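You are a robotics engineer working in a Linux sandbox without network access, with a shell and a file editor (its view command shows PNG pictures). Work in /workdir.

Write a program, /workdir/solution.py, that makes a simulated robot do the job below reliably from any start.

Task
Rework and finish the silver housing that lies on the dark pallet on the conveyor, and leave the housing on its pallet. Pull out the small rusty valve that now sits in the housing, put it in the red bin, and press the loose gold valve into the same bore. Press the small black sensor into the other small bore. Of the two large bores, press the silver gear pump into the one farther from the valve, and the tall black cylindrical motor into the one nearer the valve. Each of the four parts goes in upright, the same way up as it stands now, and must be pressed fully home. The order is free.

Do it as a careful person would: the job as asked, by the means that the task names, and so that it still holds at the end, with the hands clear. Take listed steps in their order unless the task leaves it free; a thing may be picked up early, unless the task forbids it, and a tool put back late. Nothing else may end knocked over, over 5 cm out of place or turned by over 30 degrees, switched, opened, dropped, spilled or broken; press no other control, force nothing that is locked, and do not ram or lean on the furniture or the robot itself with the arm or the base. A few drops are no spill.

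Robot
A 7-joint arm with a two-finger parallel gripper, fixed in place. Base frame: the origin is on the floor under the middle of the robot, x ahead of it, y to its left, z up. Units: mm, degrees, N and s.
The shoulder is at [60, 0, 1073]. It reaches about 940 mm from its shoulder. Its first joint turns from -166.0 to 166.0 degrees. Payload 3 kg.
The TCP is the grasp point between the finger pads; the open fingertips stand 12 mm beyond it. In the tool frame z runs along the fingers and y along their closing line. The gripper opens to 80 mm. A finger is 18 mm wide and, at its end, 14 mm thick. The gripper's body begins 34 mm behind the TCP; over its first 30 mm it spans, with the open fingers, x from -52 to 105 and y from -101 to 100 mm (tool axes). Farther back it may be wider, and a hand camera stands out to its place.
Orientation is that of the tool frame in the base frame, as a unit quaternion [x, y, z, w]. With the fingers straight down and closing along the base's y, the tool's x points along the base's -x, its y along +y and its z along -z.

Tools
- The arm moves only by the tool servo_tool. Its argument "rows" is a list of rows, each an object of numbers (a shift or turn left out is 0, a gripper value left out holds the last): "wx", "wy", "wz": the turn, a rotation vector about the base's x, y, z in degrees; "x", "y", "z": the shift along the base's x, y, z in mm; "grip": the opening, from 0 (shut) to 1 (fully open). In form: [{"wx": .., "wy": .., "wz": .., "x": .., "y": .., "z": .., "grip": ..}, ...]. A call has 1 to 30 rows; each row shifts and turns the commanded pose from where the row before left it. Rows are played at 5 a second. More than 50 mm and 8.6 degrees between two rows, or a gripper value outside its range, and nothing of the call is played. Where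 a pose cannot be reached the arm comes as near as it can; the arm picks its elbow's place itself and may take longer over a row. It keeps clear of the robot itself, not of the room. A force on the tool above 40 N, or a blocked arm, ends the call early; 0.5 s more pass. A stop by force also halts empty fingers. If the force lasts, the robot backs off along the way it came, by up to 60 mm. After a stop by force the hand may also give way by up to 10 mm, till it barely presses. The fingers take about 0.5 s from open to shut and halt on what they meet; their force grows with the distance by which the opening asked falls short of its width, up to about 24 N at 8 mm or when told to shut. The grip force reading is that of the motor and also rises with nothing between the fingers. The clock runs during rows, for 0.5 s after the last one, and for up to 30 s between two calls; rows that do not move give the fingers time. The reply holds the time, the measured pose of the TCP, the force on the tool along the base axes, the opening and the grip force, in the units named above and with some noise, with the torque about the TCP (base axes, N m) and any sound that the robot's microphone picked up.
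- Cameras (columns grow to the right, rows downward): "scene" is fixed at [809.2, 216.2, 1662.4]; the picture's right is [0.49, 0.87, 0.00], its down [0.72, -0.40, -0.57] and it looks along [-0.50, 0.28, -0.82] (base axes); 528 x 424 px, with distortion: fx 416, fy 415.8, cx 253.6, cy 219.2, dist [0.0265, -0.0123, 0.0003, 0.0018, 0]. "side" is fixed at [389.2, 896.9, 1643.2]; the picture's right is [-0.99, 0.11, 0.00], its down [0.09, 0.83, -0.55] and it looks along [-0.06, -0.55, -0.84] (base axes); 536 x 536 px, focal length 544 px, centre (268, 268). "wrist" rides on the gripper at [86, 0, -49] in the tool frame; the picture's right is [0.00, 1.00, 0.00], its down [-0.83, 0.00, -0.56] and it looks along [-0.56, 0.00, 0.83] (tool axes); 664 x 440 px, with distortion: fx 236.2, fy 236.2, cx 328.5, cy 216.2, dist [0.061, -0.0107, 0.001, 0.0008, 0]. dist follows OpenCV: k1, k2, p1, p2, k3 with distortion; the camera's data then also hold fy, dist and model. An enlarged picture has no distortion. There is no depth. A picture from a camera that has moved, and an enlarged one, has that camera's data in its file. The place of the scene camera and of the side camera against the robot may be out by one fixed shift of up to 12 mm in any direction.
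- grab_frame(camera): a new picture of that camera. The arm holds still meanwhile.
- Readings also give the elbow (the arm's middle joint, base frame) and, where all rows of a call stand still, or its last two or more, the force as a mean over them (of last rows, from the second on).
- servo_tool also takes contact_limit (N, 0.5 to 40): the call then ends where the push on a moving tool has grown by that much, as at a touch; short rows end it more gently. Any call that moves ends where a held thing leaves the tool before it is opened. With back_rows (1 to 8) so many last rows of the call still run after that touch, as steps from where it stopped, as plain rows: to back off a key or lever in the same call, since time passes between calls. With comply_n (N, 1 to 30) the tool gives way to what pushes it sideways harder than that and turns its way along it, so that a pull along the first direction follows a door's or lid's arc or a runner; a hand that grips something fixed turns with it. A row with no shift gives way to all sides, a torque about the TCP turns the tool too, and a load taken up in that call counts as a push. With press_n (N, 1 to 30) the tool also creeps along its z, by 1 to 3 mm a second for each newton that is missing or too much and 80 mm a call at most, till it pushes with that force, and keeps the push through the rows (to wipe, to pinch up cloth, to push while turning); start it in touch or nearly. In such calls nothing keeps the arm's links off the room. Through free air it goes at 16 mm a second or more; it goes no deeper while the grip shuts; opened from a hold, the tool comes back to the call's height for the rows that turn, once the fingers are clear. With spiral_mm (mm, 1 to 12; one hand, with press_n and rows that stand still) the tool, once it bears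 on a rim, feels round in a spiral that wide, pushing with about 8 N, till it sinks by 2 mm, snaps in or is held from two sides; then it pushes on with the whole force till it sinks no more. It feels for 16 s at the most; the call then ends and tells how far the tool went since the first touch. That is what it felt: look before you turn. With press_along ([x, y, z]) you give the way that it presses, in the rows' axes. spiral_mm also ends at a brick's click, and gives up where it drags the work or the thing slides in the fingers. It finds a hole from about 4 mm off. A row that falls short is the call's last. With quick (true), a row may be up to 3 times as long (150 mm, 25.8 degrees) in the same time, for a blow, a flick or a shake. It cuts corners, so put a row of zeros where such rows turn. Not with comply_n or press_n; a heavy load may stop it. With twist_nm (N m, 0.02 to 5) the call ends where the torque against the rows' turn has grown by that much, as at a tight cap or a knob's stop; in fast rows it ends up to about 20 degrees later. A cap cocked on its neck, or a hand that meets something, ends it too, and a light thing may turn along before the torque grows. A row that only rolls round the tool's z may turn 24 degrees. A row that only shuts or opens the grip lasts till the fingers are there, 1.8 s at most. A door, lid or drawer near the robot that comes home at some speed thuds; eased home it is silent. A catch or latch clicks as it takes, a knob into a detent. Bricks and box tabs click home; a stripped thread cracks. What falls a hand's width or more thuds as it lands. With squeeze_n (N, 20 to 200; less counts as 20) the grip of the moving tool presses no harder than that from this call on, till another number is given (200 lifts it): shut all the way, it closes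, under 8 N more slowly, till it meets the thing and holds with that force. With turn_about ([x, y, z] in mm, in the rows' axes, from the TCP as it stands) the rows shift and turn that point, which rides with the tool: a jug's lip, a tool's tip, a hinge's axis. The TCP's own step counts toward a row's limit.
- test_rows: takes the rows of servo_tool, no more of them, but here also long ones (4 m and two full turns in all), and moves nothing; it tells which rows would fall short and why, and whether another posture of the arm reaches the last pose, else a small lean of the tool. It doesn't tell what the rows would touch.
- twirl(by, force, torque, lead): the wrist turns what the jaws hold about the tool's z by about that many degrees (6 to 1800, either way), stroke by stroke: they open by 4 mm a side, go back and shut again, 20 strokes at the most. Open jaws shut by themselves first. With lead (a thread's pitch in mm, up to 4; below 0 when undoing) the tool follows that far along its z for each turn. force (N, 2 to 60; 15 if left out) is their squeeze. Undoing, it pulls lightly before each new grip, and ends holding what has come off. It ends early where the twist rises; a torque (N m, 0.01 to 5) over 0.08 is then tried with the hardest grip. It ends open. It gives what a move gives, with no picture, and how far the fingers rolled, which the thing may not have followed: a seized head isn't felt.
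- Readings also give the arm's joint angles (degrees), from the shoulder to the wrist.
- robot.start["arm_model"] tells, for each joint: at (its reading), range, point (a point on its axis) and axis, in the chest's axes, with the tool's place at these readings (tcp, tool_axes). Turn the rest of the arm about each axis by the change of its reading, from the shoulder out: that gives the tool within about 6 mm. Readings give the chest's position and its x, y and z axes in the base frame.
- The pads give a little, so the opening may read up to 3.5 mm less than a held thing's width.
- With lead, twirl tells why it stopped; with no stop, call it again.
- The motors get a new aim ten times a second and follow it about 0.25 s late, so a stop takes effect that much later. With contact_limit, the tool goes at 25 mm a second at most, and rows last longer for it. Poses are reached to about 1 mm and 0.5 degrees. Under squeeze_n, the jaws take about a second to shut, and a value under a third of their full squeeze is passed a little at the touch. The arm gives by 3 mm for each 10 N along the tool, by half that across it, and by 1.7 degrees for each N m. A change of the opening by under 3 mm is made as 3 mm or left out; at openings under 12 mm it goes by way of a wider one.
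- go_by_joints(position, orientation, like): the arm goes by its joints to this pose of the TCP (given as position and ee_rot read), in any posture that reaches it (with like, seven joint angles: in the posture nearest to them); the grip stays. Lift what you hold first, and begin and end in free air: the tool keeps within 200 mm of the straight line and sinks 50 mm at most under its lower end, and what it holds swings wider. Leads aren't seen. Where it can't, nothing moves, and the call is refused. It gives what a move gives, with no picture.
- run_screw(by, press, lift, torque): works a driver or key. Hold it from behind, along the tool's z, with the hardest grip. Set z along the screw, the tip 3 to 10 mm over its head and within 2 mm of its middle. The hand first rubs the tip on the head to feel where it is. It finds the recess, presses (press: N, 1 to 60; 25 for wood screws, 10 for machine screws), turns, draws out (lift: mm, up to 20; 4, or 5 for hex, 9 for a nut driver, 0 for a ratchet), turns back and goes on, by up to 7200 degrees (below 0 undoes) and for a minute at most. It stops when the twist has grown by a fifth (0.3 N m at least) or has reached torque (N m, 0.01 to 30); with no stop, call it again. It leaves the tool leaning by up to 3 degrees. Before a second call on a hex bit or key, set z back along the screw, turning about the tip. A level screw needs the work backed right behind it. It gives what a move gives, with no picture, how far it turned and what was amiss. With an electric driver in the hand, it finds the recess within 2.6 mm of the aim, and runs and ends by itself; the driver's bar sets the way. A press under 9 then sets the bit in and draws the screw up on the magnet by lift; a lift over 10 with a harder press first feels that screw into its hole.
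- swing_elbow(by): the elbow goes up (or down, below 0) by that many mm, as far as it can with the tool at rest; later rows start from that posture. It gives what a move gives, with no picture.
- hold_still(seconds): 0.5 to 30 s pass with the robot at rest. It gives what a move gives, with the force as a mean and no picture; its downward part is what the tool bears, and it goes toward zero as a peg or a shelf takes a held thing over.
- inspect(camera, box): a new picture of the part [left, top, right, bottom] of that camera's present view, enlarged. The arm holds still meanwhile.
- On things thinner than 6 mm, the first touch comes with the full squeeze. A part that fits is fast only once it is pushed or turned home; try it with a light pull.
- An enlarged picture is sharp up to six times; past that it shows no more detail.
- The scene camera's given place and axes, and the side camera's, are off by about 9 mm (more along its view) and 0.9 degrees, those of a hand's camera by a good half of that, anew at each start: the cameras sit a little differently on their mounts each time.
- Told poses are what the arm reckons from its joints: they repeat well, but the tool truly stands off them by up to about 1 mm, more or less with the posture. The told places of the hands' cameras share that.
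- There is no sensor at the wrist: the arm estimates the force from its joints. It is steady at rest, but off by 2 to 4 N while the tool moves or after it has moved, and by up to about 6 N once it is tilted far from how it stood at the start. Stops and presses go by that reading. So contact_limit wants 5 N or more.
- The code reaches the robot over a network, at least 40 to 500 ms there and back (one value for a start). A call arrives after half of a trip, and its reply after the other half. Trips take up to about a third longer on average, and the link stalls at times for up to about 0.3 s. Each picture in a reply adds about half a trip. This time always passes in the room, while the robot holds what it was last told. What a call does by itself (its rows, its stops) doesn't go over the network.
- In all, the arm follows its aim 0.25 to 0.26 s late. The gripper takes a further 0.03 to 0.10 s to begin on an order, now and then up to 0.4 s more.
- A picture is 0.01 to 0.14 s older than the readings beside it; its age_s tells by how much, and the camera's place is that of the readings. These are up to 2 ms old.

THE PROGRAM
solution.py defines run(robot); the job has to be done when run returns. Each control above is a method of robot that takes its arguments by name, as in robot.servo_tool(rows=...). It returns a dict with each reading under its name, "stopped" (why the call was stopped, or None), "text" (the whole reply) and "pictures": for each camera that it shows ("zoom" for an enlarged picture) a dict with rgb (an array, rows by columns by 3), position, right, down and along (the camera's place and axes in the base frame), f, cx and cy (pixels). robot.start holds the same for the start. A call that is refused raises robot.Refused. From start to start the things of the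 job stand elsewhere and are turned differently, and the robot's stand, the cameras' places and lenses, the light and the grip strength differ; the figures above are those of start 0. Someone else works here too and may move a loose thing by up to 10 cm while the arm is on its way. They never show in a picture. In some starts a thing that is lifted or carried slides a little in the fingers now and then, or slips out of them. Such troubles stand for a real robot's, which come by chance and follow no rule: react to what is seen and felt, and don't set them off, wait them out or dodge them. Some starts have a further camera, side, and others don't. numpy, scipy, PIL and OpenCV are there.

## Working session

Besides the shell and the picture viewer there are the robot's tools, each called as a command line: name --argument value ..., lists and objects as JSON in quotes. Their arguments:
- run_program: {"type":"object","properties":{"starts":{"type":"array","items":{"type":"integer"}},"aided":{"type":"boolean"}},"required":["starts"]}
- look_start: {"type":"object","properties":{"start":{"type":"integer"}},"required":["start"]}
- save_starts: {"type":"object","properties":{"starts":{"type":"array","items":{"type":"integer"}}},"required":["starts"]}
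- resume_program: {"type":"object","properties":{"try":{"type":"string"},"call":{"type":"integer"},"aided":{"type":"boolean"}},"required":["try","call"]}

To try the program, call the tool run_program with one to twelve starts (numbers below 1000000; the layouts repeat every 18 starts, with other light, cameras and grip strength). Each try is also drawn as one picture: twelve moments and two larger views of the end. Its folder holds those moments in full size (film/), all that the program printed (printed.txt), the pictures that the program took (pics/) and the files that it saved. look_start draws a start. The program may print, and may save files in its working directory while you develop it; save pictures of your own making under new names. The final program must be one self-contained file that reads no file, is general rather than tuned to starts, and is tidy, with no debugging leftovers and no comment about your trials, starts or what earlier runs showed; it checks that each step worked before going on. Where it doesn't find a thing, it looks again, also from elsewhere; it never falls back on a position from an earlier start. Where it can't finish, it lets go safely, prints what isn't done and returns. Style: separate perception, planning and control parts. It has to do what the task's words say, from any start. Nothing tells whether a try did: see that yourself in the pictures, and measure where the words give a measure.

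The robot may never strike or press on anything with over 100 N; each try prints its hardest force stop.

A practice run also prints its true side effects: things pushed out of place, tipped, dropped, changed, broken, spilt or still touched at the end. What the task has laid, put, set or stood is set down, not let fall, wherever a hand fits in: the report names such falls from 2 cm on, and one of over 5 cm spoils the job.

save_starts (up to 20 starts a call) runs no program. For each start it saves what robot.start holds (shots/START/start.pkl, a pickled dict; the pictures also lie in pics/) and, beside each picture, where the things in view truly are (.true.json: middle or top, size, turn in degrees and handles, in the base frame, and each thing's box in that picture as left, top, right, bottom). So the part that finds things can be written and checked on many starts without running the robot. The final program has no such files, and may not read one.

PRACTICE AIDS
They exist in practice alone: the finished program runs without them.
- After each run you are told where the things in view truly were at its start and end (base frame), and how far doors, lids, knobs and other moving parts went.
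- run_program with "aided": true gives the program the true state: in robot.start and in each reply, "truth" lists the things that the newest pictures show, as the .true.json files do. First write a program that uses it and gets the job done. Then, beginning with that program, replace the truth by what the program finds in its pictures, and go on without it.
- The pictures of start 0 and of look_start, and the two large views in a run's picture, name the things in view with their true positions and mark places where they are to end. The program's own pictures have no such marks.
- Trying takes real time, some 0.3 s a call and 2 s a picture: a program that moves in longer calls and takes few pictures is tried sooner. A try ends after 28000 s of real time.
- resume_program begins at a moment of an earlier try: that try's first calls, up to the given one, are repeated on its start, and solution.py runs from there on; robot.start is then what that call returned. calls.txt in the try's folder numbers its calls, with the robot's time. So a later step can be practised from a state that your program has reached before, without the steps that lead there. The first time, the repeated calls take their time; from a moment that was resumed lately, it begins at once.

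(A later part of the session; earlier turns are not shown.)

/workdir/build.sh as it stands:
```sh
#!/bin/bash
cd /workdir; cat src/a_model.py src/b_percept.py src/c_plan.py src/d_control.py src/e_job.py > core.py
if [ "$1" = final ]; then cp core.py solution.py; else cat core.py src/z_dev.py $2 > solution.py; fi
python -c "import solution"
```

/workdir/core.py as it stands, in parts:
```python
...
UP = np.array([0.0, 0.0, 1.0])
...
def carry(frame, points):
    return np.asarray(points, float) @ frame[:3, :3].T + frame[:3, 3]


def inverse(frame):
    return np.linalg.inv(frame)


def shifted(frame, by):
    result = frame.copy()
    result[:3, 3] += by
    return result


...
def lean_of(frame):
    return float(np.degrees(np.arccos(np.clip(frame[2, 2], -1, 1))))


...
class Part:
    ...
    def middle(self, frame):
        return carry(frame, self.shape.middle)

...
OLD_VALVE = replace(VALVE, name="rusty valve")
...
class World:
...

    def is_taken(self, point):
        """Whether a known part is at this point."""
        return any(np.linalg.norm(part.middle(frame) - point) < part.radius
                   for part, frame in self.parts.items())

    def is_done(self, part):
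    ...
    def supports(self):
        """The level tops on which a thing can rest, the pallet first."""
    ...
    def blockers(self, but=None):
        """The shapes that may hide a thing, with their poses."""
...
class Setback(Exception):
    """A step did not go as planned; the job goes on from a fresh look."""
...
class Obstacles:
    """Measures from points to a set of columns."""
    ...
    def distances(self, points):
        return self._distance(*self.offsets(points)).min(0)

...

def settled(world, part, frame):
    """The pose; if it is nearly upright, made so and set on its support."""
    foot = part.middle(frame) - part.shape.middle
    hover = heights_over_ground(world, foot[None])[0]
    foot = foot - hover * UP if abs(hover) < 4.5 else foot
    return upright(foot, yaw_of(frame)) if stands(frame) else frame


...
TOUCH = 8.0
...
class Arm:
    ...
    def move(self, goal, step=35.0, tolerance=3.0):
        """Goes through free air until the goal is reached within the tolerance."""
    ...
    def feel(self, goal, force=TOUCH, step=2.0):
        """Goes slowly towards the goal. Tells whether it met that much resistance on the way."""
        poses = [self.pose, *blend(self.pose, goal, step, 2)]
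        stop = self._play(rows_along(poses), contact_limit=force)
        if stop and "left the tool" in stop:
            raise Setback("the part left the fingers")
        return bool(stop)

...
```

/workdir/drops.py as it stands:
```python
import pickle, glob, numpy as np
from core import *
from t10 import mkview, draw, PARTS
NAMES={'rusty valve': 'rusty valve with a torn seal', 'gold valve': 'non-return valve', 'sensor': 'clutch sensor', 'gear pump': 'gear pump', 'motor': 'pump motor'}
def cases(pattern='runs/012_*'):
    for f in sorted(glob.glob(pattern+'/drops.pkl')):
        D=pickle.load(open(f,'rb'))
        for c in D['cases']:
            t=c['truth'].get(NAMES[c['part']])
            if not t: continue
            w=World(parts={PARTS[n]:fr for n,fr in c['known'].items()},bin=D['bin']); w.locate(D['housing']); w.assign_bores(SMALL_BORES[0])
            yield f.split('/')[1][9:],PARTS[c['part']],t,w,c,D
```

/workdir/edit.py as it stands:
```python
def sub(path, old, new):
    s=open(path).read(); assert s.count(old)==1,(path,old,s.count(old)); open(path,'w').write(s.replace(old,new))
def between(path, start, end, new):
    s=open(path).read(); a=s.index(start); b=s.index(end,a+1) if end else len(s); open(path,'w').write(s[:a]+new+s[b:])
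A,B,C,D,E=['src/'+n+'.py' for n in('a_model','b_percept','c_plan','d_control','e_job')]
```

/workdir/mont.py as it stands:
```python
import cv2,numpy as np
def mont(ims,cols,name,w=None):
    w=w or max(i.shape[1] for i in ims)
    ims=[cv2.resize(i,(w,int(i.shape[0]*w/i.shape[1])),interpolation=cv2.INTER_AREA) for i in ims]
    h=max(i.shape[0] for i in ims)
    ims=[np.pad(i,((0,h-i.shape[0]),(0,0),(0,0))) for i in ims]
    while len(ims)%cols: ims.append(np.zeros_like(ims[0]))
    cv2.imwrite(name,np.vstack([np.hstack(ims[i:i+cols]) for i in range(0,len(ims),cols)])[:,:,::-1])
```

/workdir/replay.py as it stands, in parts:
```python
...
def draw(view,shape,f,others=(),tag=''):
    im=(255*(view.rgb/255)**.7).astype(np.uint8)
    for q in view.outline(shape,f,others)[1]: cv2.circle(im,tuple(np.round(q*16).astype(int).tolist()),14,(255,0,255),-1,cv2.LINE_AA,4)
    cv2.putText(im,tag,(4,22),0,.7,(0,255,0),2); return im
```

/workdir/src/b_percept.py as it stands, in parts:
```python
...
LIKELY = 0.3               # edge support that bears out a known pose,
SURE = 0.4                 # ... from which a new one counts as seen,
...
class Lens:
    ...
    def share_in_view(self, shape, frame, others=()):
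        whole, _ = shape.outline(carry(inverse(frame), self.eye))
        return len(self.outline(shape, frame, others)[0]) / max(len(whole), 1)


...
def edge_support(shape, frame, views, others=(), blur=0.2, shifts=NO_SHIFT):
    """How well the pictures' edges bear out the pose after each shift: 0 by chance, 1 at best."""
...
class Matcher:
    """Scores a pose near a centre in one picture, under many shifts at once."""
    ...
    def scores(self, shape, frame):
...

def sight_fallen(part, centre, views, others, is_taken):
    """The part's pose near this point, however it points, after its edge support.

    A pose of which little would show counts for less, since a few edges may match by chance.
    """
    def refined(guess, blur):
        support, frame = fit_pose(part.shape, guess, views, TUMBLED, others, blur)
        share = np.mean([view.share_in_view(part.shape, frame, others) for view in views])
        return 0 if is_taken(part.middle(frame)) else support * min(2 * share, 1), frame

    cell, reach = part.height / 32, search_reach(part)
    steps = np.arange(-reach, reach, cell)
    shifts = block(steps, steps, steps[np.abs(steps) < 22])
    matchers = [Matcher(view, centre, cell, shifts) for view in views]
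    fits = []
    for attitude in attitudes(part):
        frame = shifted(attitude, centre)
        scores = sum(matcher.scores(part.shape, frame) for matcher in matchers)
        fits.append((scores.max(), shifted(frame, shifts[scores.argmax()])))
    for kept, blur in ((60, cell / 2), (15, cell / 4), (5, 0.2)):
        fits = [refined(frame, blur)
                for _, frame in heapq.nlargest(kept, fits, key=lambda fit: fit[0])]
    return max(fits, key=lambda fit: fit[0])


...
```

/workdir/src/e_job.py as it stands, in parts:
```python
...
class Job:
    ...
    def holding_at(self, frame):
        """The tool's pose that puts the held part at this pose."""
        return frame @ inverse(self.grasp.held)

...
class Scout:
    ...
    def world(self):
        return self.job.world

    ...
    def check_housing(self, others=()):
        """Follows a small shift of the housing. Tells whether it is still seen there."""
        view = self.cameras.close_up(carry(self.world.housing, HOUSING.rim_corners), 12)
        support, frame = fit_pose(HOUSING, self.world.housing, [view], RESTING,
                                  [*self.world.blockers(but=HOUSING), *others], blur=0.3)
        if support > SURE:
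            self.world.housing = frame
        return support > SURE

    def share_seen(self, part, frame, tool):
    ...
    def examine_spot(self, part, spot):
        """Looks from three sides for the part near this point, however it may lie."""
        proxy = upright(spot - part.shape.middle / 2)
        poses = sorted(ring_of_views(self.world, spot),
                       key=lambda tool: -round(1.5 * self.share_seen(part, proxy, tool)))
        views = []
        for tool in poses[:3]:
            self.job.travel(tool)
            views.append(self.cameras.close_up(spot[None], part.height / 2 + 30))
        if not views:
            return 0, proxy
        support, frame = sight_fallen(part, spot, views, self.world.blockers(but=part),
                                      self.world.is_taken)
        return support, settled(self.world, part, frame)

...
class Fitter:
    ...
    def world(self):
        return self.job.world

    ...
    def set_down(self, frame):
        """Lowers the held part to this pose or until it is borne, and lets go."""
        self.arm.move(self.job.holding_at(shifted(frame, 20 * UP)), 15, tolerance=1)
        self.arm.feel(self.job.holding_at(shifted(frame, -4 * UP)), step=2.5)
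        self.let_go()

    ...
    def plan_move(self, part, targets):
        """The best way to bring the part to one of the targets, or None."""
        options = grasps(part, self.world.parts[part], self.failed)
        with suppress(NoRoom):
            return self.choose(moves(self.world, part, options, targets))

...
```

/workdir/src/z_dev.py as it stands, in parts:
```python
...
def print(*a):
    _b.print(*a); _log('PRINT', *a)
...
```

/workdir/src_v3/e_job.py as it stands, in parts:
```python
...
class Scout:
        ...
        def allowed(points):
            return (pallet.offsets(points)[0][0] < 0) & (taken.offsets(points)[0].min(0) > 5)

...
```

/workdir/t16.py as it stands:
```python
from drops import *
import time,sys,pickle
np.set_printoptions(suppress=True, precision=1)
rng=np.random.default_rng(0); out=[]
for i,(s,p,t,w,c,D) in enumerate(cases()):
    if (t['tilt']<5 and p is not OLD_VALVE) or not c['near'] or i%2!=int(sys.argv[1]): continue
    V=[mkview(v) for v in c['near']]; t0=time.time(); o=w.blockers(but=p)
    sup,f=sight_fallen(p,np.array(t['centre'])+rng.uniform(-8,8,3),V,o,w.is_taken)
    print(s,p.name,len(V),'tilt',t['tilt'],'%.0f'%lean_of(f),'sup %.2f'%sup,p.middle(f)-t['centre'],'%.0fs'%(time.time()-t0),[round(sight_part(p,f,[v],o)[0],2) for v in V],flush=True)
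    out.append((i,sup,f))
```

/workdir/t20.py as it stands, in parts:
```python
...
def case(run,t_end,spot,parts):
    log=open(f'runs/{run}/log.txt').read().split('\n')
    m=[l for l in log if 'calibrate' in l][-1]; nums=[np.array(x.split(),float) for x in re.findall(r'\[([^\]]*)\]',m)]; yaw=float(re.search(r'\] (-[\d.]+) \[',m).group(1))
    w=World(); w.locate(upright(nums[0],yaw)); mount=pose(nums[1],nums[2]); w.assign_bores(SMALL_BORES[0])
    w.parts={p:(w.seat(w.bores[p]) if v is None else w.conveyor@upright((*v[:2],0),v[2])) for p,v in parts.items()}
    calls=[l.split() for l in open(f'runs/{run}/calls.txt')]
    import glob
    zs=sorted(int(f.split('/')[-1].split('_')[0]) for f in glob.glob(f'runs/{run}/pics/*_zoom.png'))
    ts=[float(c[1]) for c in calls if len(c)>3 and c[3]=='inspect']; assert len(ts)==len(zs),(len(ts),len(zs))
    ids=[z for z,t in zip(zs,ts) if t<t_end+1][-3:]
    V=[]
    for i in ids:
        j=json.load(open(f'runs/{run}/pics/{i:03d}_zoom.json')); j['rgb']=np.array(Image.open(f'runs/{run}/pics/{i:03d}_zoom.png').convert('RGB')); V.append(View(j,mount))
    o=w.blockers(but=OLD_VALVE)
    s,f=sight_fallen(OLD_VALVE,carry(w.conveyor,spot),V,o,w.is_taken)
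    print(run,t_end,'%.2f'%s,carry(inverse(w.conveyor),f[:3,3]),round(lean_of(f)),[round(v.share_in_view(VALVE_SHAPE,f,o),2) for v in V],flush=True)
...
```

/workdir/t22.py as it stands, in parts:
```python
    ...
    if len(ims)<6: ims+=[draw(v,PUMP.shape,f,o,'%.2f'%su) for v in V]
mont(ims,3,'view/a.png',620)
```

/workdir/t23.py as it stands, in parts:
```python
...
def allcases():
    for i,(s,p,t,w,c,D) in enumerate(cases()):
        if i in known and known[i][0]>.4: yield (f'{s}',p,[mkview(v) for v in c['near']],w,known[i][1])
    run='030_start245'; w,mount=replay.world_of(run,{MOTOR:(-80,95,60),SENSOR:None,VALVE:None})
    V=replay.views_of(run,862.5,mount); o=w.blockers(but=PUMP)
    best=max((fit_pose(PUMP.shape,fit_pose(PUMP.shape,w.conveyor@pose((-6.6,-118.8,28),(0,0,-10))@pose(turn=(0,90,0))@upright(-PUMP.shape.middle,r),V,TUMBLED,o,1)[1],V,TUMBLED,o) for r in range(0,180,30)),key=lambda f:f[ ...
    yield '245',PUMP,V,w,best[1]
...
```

View /workdir/runs/030_start244/film.png

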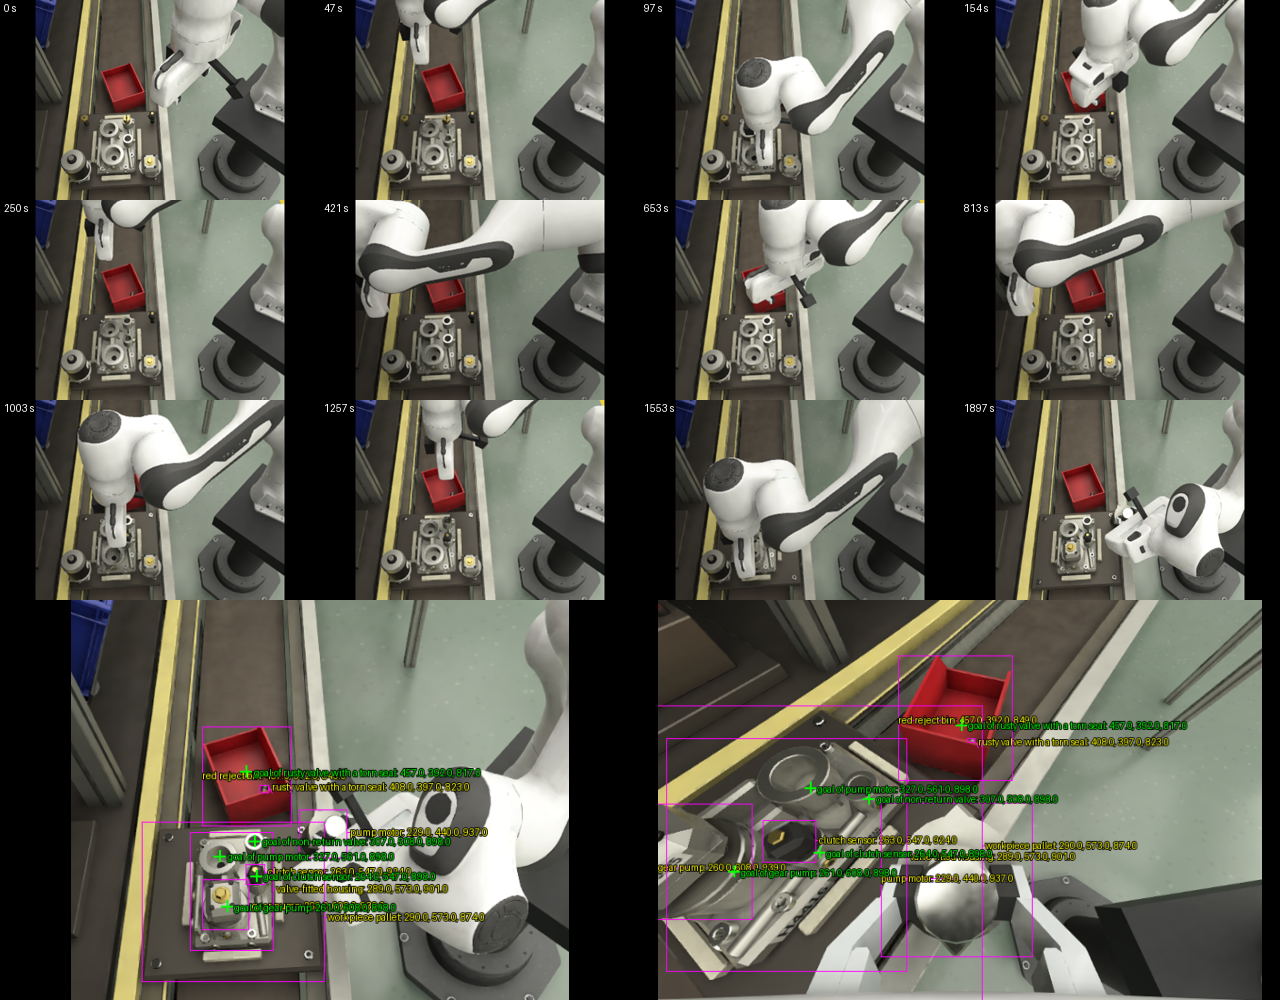

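```bash
cd /workdir; for s in 246; do echo == $s; grep -n "MAKE_ROOM\|PRINT\|move cost\|NEXT\|!!\|INJECTED\|sight_fallen" runs/030_start$s/log.txt | cut -c1-165 | grep -v "sight_fallen [a-z ]* 0\.[012]"; done
```

```text
== 246
16:  85.8 NEXT rusty valve cpu0.8
21:  98.7 move cost 1.5 True 20 35 [57.7 -34.5 65.4 az315.3 t-10.0 r0.0] [338.7 -46.6 -18.0 az315.3 t-10.0 r0.0] cpu0.5
27: 115.3 move cost 0.7 True 20 35 [57.2 -35.4 100.3 az315.4 t-10.0 r0.2] [338.1 -46.6 -17.7 az315.4 t-10.0 r0.2] cpu0.0
28: 120.0   !! [248.9 -42.9 113.2 az315.5 t-10.1 r0.2] ['heard: thud']
29: 120.0 INJECTED rusty valve [248.9 -42.9 113.2 az315.5 t-10.1 r0.2]
30: 121.0 PRINT Setback: injected drop of the rusty valve
46: 195.2   sight_fallen rusty valve 0.59 (199.3 -42.0 -59.8|y16 l84.3) moved -1.0 err [-0.1  0.6 -0.5] tilt 84 #23 cpu10.6
47: 195.2 NEXT rusty valve cpu0.0
48: 195.2 MAKE_ROOM rusty valve False cpu15.0
49: 195.2 PRINT Setback: the hand has no room to take the rusty valve
57: 260.2 NEXT gold valve cpu0.2
58: 260.2 move cost 0.2 True 20 35 [79.9 94.6 41.8 az196.0 t-0.0 r0.0] [57.9 -33.8 64.0 az196.0 t0.0 r-0.0] cpu0.0
64: 273.9 move cost 0.1 True 20 35 [81.3 94.6 76.9 az195.7 t0.2 r-0.1] [57.7 -33.5 64.3 az195.7 t-0.2 r0.3] cpu0.0
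65: 277.8   !! [62.2 -7.6 112.4 az195.7 t-0.3 r0.0] ['heard: thud']
66: 277.8 INJECTED gold valve [62.2 -7.6 112.4 az195.7 t-0.3 r0.0]
67: 278.8 PRINT Setback: injected drop of the gold valve
83: 353.7   sight_fallen gold valve 0.59 (127.4 52.4 -60.7|y73 l83.9) moved -1.0 err [-0.3  0.8 -1.4] tilt 84 #46 cpu12.1
84: 353.7 NEXT gold valve cpu0.0
85: 353.7 move cost 38.3 False 20 33 [170.5 44.5 -42.3 az308.5 t-7.0 r10.0] [114.1 -114.1 23.7 az323.5 t-13.0 r9.9] cpu2.0
86: 353.7 MAKE_ROOM gold valve False cpu12.4
94: 417.0 move cost 16.1 False 20 33 [169.5 44.2 -8.3 az308.5 t-6.8 r9.5] [113.1 -114.4 24.9 az322.4 t-13.0 r9.6] cpu0.0
105: 478.8 NEXT rusty valve cpu0.0
106: 478.8 MAKE_ROOM rusty valve False cpu14.1
107: 478.8 PRINT Setback: the hand has no room to take the rusty valve
115: 533.9 NEXT gold valve cpu0.0
116: 533.9 move cost 4.7 True 20 33 [110.7 -115.8 17.0 az142.6 t45.0 r0.0] [53.5 -39.8 66.0 az187.9 t-44.9 r0.0] cpu1.1
123: 566.0 move cost 1.1 True 20 33 [109.9 -114.1 52.4 az142.6 t45.4 r-0.2] [53.6 -38.7 65.8 az182.2 t-40.6 r0.0] cpu0.0
143: 651.9 NEXT rusty valve cpu0.0
144: 651.9 MAKE_ROOM rusty valve False cpu10.8
145: 651.9 PRINT Setback: the hand has no room to take the rusty valve
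153: 700.8 NEXT sensor cpu0.1
154: 700.8 move cost 1.9 True 21 40 [3.8 95.3 44.1 az346.1 t-20.0 r0.0] [-0.3 -36.2 66.4 az346.1 t-20.0 r0.0] cpu0.0
160: 718.1 move cost 0.4 True 21 40 [3.2 95.0 78.9 az346.0 t-20.1 r-0.0] [-0.7 -36.0 66.4 az346.0 t-20.1 r-0.0] cpu0.0
161: 722.4   !! [1.0 9.2 154.2 az346.0 t-19.9 r-0.0] ['heard: thud']
162: 722.4 INJECTED sensor [1.0 9.2 154.2 az346.0 t-19.9 r-0.0]
163: 723.4 PRINT Setback: injected drop of the sensor
172: 774.0 NEXT sensor cpu0.3
173: 774.0 move cost 6.2 True 21 40 [-0.5 69.0 43.3 az258.9 t-10.0 r0.0] [-0.2 -35.9 65.4 az258.9 t-10.0 r-0.0] cpu0.0
175: 778.8 PRINT Setback: the sensor is no longer where it was
185: 830.9 NEXT sensor cpu0.3
186: 830.9 move cost 14.1 True 21 40 [-0.6 69.3 50.3 az168.6 t20.0 r0.0] [-0.1 -35.8 72.4 az168.6 t20.0 r-0.0] cpu0.0
187: 830.9 MAKE_ROOM sensor False cpu0.2
189: 835.7 PRINT Setback: the sensor is no longer where it was
199: 889.8 NEXT sensor cpu0.3
200: 889.8 move cost 15.5 True 21 40 [-0.4 69.1 50.3 az348.4 t-20.0 r0.0] [0.0 -35.8 72.4 az348.4 t-20.0 r0.0] cpu0.0
201: 889.8 MAKE_ROOM sensor False cpu0.2
203: 897.2 PRINT Setback: the sensor is no longer where it was
213: 953.3 NEXT gear pump cpu0.1
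214: 953.3 move cost 0.2 True 60 74 [-80.2 -95.2 55.8 az225.7 t-0.0 r0.0] [-45.0 5.0 78.0 az210.7 t-0.0 r-0.0] cpu0.0
220: 973.8 move cost 0.2 True 60 74 [-81.0 -93.8 90.5 az225.5 t-0.1 r0.0] [-44.8 4.3 78.6 az240.5 t-0.1 r0.0] cpu0.0
221: 977.6 INJECTED gear pump [-45.7 0.9 126.7 az240.3 t0.4 r0.0]
222: 978.7 PRINT Setback: injected drop of the gear pump
247:1083.2   sight_fallen gear pump 0.71 (-61.4 -41.2 22.6|y-172 l0.1) moved -1.0 err [0.1 0.8 0.7] tilt 0 #146 cpu23.7
250:1177.4   sight_fallen sensor 0.30 (-29.5 -70.1 23.1|y-107 l141.5) moved -1.0 err [-126.6  -58.5  -35.5] tilt 0 #149 cpu14.6
254:1288.2   sight_fallen sensor 0.72 (4.8 66.2 12.5|y-149 l0.1) moved -1.0 err [0.5 0.2 1.1] tilt 0 #153 cpu14.3
255:1288.2 NEXT gear pump cpu0.1
256:1288.2 move cost 0.0 True 60 74 [-61.4 -41.1 78.0 az233.7 t-0.0 r0.0] [-45.2 5.1 78.0 az233.7 t-0.0 r0.0] cpu0.0
262:1318.5 move cost 0.0 True 60 74 [-61.7 -41.4 113.3 az233.4 t-0.1 r-0.2] [-45.3 4.8 78.1 az233.4 t-0.1 r-0.2] cpu0.0
278:1384.0 NEXT motor cpu0.0
279:1384.0 move cost 0.0 True 60 76 [-79.8 94.8 98.8 az226.0 t-0.0 r0.0] [34.9 18.3 121.0 az226.0 t-0.0 r0.0] cpu0.1
284:1403.5   !! [-80.3 96.4 133.2 az226.2 t0.2 r0.2] ['stopped in row 7: the held thing left the tool; the commanded pose is now the measured one']
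285:1403.5 PRINT Setback: a move was stopped: stopped in row 7: the held thing left the tool; the commanded pose is now the measured one
295:1450.7 NEXT motor cpu0.1
296:1450.7 move cost 0.0 True 60 76 [-81.2 94.1 98.9 az225.2 t-0.0 r0.0] [35.2 18.2 121.0 az225.2 t0.0 r-0.0] cpu0.1
302:1466.9 move cost 0.0 True 60 76 [-80.2 95.7 133.8 az225.5 t0.1 r-0.3] [35.2 18.2 121.5 az225.5 t-0.1 r0.0] cpu0.0
303:1471.3   !! [-4.1 44.6 223.7 az225.3 t-0.0 r-0.1] ['heard: thud']
304:1471.3 INJECTED motor [-4.1 44.6 223.7 az225.3 t-0.0 r-0.1]
305:1472.3 PRINT Setback: injected drop of the motor
335:1719.5 NEXT rusty valve cpu0.0
336:1719.5 MAKE_ROOM rusty valve False cpu10.5
337:1719.5 PRINT Setback: the hand has no room to take the rusty valve
353:1828.7   sight_fallen motor 0.36 (-33.8 30.1 -18.9|y-169 l94.0) moved -1.0 err [ -73.  -263.4  -36.2] tilt 90 #218 cpu10.6
354:1855.6   sight_fallen motor 0.33 (-18.8 18.3 -4.5|y144 l70.3) moved -1.0 err [ -74.3 -283.6    4. ] tilt 90 #219 cpu11.2
355:1877.8   sight_fallen motor 0.31 (-78.4 208.4 -13.9|y55 l113.4) moved -1.0 err [ -66.3 -190.7  -52.1] tilt 90 #220 cpu11.2
369:2041.6 NEXT sensor cpu0.0
370:2041.6 move cost 0.4 False 60 74 [-45.0 -3.1 78.0 az231.4 t-0.0 r0.0] [-70.0 -105.0 56.0 az231.4 t0.0 r0.0] cpu0.0
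376:2059.9 move cost 0.4 False 60 74 [-44.9 0.0 112.7 az231.3 t0.2 r-0.2] [-70.1 -105.0 56.5 az231.3 t0.2 r-0.2] cpu0.0
379:2071.9 MAKE_ROOM sensor True cpu2.3
394:2158.8   sight_fallen motor 0.37 (-71.2 -114.8 65.9|y-98 l163.5) moved -1.0 err [-232.6 -373.4   -7.9] tilt 90 #251 cpu10.8
396:2211.1   sight_fallen motor 0.32 (-18.3 19.8 -9.4|y83 l69.8) moved -1.0 err [ -74.4 -281.6   -0.3] tilt 90 #253 cpu10.4
402:2342.5   sight_fallen motor 0.45 (-12.1 -33.6 -17.0|y-177 l86.5) moved -1.0 err [-191.6 -413.8  -26. ] tilt 90 #259 cpu11.0
408:2456.3 NEXT motor cpu0.0
409:2456.3 MAKE_ROOM motor False cpu3.0
410:2456.3 PRINT Setback: the hand has no room to take the motor
418:2500.3   sight_fallen motor 0.35 (-19.6 -32.8 -11.1|y171 l93.9) moved -1.0 err [-196.3 -408.   -28.3] tilt 90 #271 cpu9.9
429:2596.0   sight_fallen motor 0.40 (-81.1 -109.5 62.9|y140 l159.8) moved -1.0 err [-229.2 -381.7   -9.6] tilt 90 #282 cpu9.2
430:2614.3   sight_fallen motor 0.30 (-101.6 115.8 -42.8|y-23 l30.3) moved -1.0 err [-104.9 -230.9   -0.9] tilt 90 #283 cpu9.2
432:2665.6   sight_fallen motor 0.36 (-46.3 -7.4 72.4|y-88 l162.6) moved -1.0 err [-136.7 -316.9   -1.1] tilt 90 #285 cpu10.3
434:2710.9   sight_fallen motor 0.32 (26.8 -29.4 -38.4|y3 l91.2) moved -1.0 err [-161.1 -437.9  -52.6] tilt 90 #287 cpu10.0
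435:2710.9 NEXT gear pump cpu0.0
436:2710.9 MAKE_ROOM gear pump False cpu0.1
437:2710.9 PRINT Setback: the hand has no room to take the gear pump
445:2764.7 NEXT rusty valve cpu0.0
446:2764.7 move cost 54.7 True 14 36 [202.1 -45.1 -45.5 az282.8 t7.0 r-10.0] [353.0 -54.4 -12.0 az311.9 t12.0 r-8.2] cpu1.9
447:2764.7 MAKE_ROOM rusty valve False cpu11.4
455:2809.0 move cost 17.2 True 14 36 [201.6 -44.3 -11.0 az282.7 t6.8 r-10.3] [350.9 -14.6 -9.7 az132.7 t6.8 r-10.3] cpu0.2
462:2852.2   sight_fallen rusty valve 0.52 (349.3 18.4 -55.2|y-122 l83.9) moved -1.0 err [-0.2  0.6  0.2] tilt 84 #303 cpu8.1
469:2905.6 NEXT motor cpu0.0
470:2905.6 move cost 51.9 False 32 78 [-69.0 -102.5 65.5 az287.4 t-35.0 r-10.0] [124.3 -60.3 34.7 az195.0 t39.5 r-22.8] cpu2.0
471:2905.6 move cost 29.1 False 60 74 [-70.2 -105.2 55.8 az321.6 t-0.0 r0.0] [-70.0 105.0 56.0 az321.6 t0.0 r0.0] cpu0.1
477:2955.9 move cost 22.9 False 60 74 [-70.3 -105.1 90.3 az321.8 t-0.0 r-0.3] [-70.2 104.8 55.7 az321.4 t-0.1 r-0.1] cpu0.0
480:2971.9 MAKE_ROOM motor True cpu67.2
486:2998.2   sight_fallen motor 0.38 (-10.3 -32.4 -8.0|y16 l94.4) moved -1.0 err [-189.8 -413.7  -25.8] tilt 90 #317 cpu9.9
500:3146.1   sight_fallen motor 0.32 (-81.3 109.7 65.7|y158 l156.7) moved -1.0 err [ -85.5 -240.1   -5.6] tilt 90 #331 cpu9.5
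503:3215.5   sight_fallen motor 0.41 (6.2 -160.5 -48.0|y163 l78.2) moved -1.0 err [-179.7 -427.3  -48. ] tilt 90 #334 cpu13.7
504:3215.5 NEXT gear pump cpu0.0
505:3215.5 move cost 0.0 True 60 74 [-71.8 105.3 55.7 az231.8 t-0.0 r0.0] [-44.2 0.2 78.0 az231.8 t0.0 r-0.0] cpu0.0
511:3248.8 move cost 0.0 True 60 74 [-70.1 106.0 90.7 az232.1 t0.1 r0.1] [-44.0 0.4 78.6 az232.1 t0.0 r-0.0] cpu0.0
526:3314.4 NEXT motor cpu0.0
527:3314.4 MAKE_ROOM motor False cpu4.7
528:3314.4 PRINT Setback: the hand has no room to take the motor
535:3359.3 NEXT sensor cpu0.0
536:3359.3 move cost 0.4 False 60 74 [-43.6 1.4 78.0 az231.9 t-0.0 r0.0] [-70.0 105.0 56.0 az231.9 t-0.0 r-0.0] cpu0.0
542:3376.6 move cost 0.4 False 60 74 [-43.9 1.7 113.0 az232.0 t-0.1 r0.1] [-70.1 104.9 74.7 az231.5 t-0.6 r-0.0] cpu0.0
545:3389.3 MAKE_ROOM sensor True cpu3.0
552:3428.8 NEXT motor cpu0.0
553:3428.8 MAKE_ROOM motor False cpu4.7
554:3428.8 PRINT Setback: the hand has no room to take the motor
561:3471.3 NEXT sensor cpu0.0
562:3471.3 move cost 0.2 True 21 40 [3.9 65.6 54.5 az256.6 t-0.0 r0.0] [2.2 -39.2 64.0 az256.6 t-0.0 r0.0] cpu0.0
569:3491.0 move cost 0.1 True 21 40 [4.8 66.5 89.6 az256.6 t0.1 r0.2] [-1.3 -39.9 67.6 az256.6 t-0.3 r-0.0] cpu0.0
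587:3563.3 NEXT motor cpu0.0
588:3563.3 MAKE_ROOM motor False cpu4.7
589:3563.3 PRINT Setback: the hand has no room to take the motor
594:3592.1   sight_fallen motor 0.37 (-5.0 -33.0 -9.8|y7 l93.2) moved -1.0 err [-186.9 -417.6  -26.3] tilt 90 #383 cpu12.1
609:3747.1   sight_fallen motor 0.36 (-4.6 -32.9 -8.7|y12 l94.5) moved -1.0 err [-186.  -418.1  -26.7] tilt 90 #398 cpu12.1
618:3807.7 NEXT gear pump cpu0.0
619:3807.7 move cost 0.0 True 60 74 [-72.0 104.2 56.2 az231.8 t-0.0 r0.0] [-41.2 3.7 78.0 az231.8 t0.0 r0.1] cpu0.0
625:3824.4 move cost 0.0 True 60 74 [-70.3 105.2 91.2 az232.0 t-0.0 r0.0] [-41.3 4.2 77.9 az232.0 t-0.1 r0.2] cpu0.0
651:4027.1   sight_fallen motor 0.38 (-17.6 30.9 -23.0|y180 l90.3) moved -1.0 err [ -61.4 -273.5  -36.3] tilt 90 #429 cpu12.5
652:4045.1   !! [-26.4 123.5 184.6 az320.8 t10.8 r0.3] ['out of reach, approached as far as the arm can: row 4 (row 4: the arm is stretched; short by 2.0 mm and 3.0 
657:4112.8   sight_fallen motor 0.30 (-58.8 208.0 -13.3|y50 l113.4) moved -1.0 err [ -52.5 -204.8  -51.4] tilt 90 #432 cpu12.8
658:4136.9   sight_fallen motor 0.31 (-28.2 30.9 -26.9|y-177 l73.6) moved -1.0 err [ -77.1 -262.4  -21.9] tilt 90 #433 cpu12.6
660:4185.5   sight_fallen motor 0.40 (16.4 -26.8 -21.1|y26 l101.3) moved -1.0 err [-165.8 -428.   -46.4] tilt 90 #435 cpu12.3
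686:4415.8   sight_fallen motor 0.39 (-11.1 29.9 -19.9|y-174 l92.7) moved -1.0 err [ -57.9 -278.4  -35.8] tilt 90 #460 cpu13.0
691:4542.3   sight_fallen motor 0.38 (25.8 27.3 -21.5|y31 l75.3) moved -1.0 err [ -34.9 -307.4  -18.3] tilt 90 #465 cpu12.9
696:4666.7   sight_fallen motor 0.39 (16.7 -27.2 -21.5|y130 l100.9) moved -1.0 err [-166.1 -428.5  -46.4] tilt 90 #470 cpu11.6
747:4916.5 PRINT Not done: motor
```

```bash
cd /workdir; cp -r src src_v6; cat > /tmp/x.py <<'E'
from edit import *
sub(A,'''    def is_taken(self, point):
        """Whether a known part is at this point."""
        return any(np.linalg.norm(part.middle(frame) - point) < part.radius
                   for part, frame in self.parts.items())
''','''    def is_taken(self, points):
        """Whether a known part is at this point, or at each of these."""
        return np.any([np.linalg.norm(part.middle(frame) - points, axis=-1) < part.radius
                       for part, frame in self.parts.items()], axis=0)
''')
sub(B,'''def sight_fallen(part, centre, views, others, is_taken):''','''def sight_fallen(part, centre, views, others, allowed):''')
sub(B,'''        return 0 if is_taken(part.middle(frame)) else support * min(2 * share, 1), frame
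''','''        return support * min(2 * share, 1) * allowed(part.middle(frame)[None])[0], frame
''')
sub(B,'''    matchers = [Matcher(view, centre, cell, shifts) for view in views]
    fits = []
''','''    possible = allowed(centre + shifts)
    matchers = [Matcher(view, centre, cell, shifts) for view in views]
    fits = []
''')
sub(B,'''        scores = sum(matcher.scores(part.shape, frame) for matcher in matchers)
''','''        scores = possible * sum(matcher.scores(part.shape, frame) for matcher in matchers)
''')
sub(C,'''def settled(world, part, frame):''','''def lying_room(world, part, points):
    """At which of the points the part's middle can be, clear of the supports and the parts."""
    clear = Obstacles(world.supports()).distances(points) > part.stem_radius - 4
    return clear & ~world.is_taken(points)


def settled(world, part, frame):''')
sub(E,'''                                      self.world.is_taken)''','''                                      partial(lying_room, self.world, part))''')
sub(E,'''            self.world.housing = frame
        return support > SURE
''','''            self.world.housing = frame
        return support > LIKELY
''')
sub(E,'''        self.arm.move(self.job.holding_at(shifted(frame, 20 * UP)), 15, tolerance=1)
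        self.arm.feel(self.job.holding_at(shifted(frame, -4 * UP)), step=2.5)
''','''        if self.arm.feel(self.job.holding_at(shifted(frame, 20 * UP)), 2 * TOUCH, 5):
            raise Setback(f"the {self.job.part.name} met something on its way down")
        self.arm.feel(self.job.holding_at(shifted(frame, -4 * UP)), step=2.5)
''')
sub(E,'''            with suppress(NoRoom):
                self.arm.move(shifted(self.arm.pose, 30 * UP), 10, tolerance=10)''','''            with suppress(Setback):
                self.arm.move(shifted(self.arm.pose, 30 * UP), 10, tolerance=10)''')
E
PYTHONPATH=. python /tmp/x.py; ./build.sh dev; sed -i 's/w.is_taken)/partial(lying_room,w,p))/' t16.py; sed -i 's/w.is_taken)/partial(lying_room,w,OLD_VALVE))/' t20.py
(OMP_NUM_THREADS=1 python t16.py 0 > /tmp/o0 2>&1 & OMP_NUM_THREADS=1 python t16.py 1 > /tmp/o1 2>&1; wait); cat /tmp/o0 /tmp/o1
```

```text
20 rusty valve 3 tilt 84 81 sup 0.51 [-0.3  1.7 -1.4] 12s [np.float64(0.58), np.float64(0.55), np.float64(0.42)]
20 gold valve 3 tilt 84 83 sup 0.59 [-0.2  1.6 -1.1] 10s [np.float64(0.58), np.float64(0.69), np.float64(0.55)]
20 gear pump 1 tilt 62 61 sup 0.75 [0.  0.8 0.2] 8s [np.float64(0.75)]
23 gold valve 3 tilt 82 81 sup 0.64 [ 0.4  0.2 -0.5] 9s [np.float64(0.55), np.float64(0.66), np.float64(0.74)]
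24 rusty valve 3 tilt 84 84 sup 0.57 [-0.3 -0.5 -0.6] 10s [np.float64(0.6), np.float64(0.31), np.float64(0.6)]
29 rusty valve 3 tilt 0 0 sup 0.71 [ 0.2 -0.8 -0.1] 10s [np.float64(0.7), np.float64(0.76), np.float64(0.74)]
29 sensor 3 tilt 90 90 sup 0.69 [-0.7 -1.2 -0.4] 14s [np.float64(0.65), np.float64(0.71), np.float64(0.71)]
29 gold valve 3 tilt 84 84 sup 0.61 [-0.2 -0.4 -0.4] 7s [np.float64(0.62), np.float64(0.62), np.float64(0.66)]
34 rusty valve 3 tilt 84 84 sup 0.55 [-0.6 -0.7  0.2] 11s [np.float64(0.66), np.float64(0.54), np.float64(0.64)]
20 sensor 3 tilt 90 90 sup 0.70 [-0.1  1.3 -0.8] 16s [np.float64(0.68), np.float64(0.74), np.float64(0.75)]
23 rusty valve 3 tilt 84 84 sup 0.54 [ 0.7  0.  -0.9] 11s [np.float64(0.45), np.float64(0.62), np.float64(0.63)]
23 motor 3 tilt 90 90 sup 0.68 [-0.3  1.1  1.1] 9s [np.float64(0.73), np.float64(0.5), np.float64(0.83)]
27 rusty valve 3 tilt 0 1 sup 0.72 [ 0.7 -0.1  0.8] 10s [np.float64(0.61), np.float64(0.78), np.float64(0.78)]
30 rusty valve 3 tilt 84 84 sup 0.55 [-0.3 -1.5  0.4] 11s [np.float64(0.57), np.float64(0.61), np.float64(0.73)]
35 rusty valve 3 tilt 84 86 sup 0.29 [ 1.4 -3.  -3.4] 10s [np.float64(0.29), np.float64(0.47), np.float64(0.0)]
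35 gear pump 3 tilt 90 90 sup 0.70 [-1.1 -1.  -0.6] 30s [np.float64(0.7), np.float64(0.7), np.float64(0.72)]
35 gold valve 3 tilt 180 180 sup 0.75 [-0.8 -1.3 -0.3] 7s [np.float64(0.78), np.float64(0.78), np.float64(0.76)]
```

```bash
cd /workdir; cat > t25.py <<'E'
from t23 import *
from mont import mont
for name,part,V,w,true in allcases():
    if name=='35' and part is OLD_VALVE or name=='245':
        o=w.blockers(but=part)
        print(name,'known',carry(inverse(w.conveyor),part.middle(true)),edge_support(part.shape,true,V,o),[round(v.share_in_view(part.shape,true,o),2) for v in V],Obstacles(w.supports()).distances(part.middle(true)[None]))
        rng=np.random.default_rng(1)
        for k in range(3):
            s,f=sight_fallen(part,part.middle(true)+rng.uniform(-10,10,3),V,o,partial(lying_room,w,part))
            print('  %.2f'%s,part.middle(f)-part.middle(true),round(lean_of(f)),flush=True)
        if name=='35': mont([replay.draw(v,part.shape,g,o) for g in (true,f) for v in V],3,'view/a.png',500)
E
OMP_NUM_THREADS=1 python t25.py
```

```text
35 known [120.5 -54.7 -58.5] [0.5] [0.51, 0.82, 0.0] [0.5]
  0.29 [ 1.9 -2.1 -1.5] 87
  0.21 [-14.4 -26.2  12.9] 119
  0.29 [ 1.8 -2.1 -1.8] 86
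245 known [  -6.6 -118.8   28. ] [0.7] [0.84, 0.99, 0.85] [28.]
  0.67 [ 0. -0. -0.] 90
  0.67 [ 0. -0. -0.] 90
  0.67 [ 0. -0. -0.] 90
```

View /workdir/view/a.png

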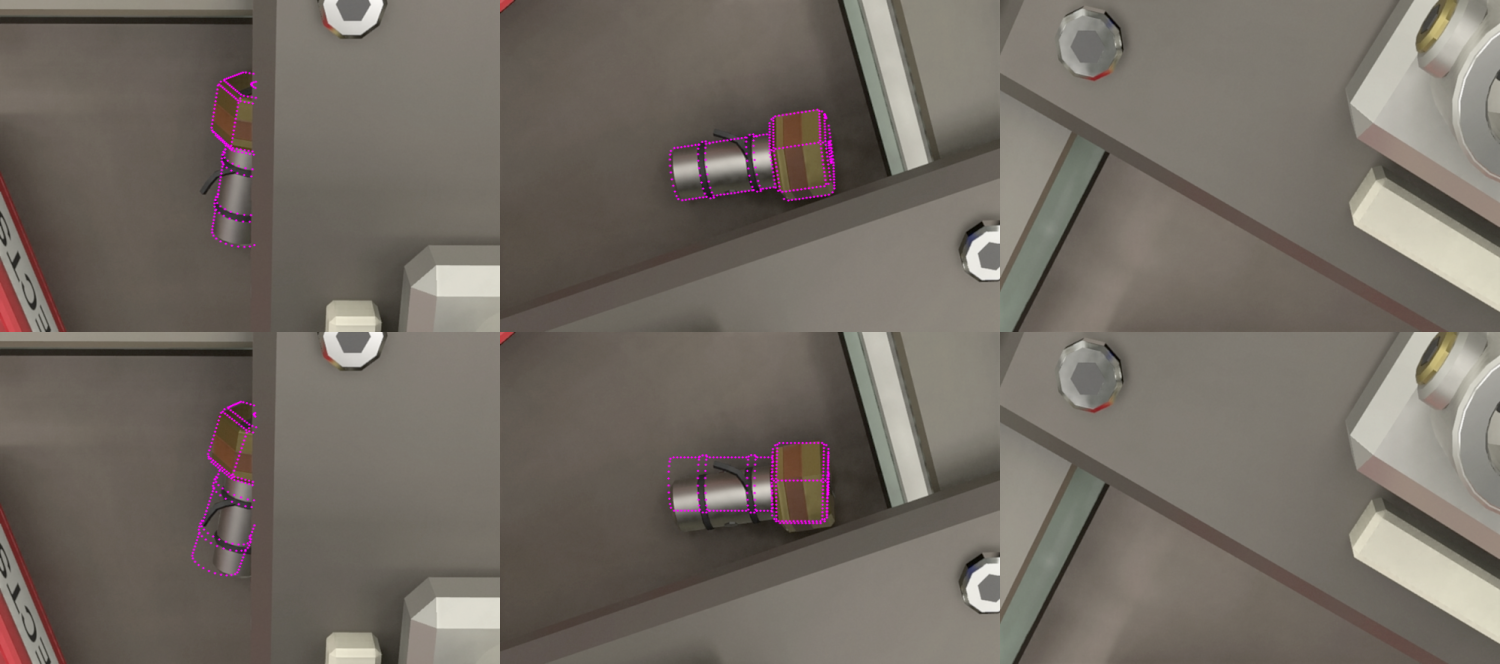

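```bash
cd /workdir; ./build.sh dev; python lint.py; awk 'length>100' core.py
```

```text
once: ['run']
outline unused {'eye'}
undefined: set()
```

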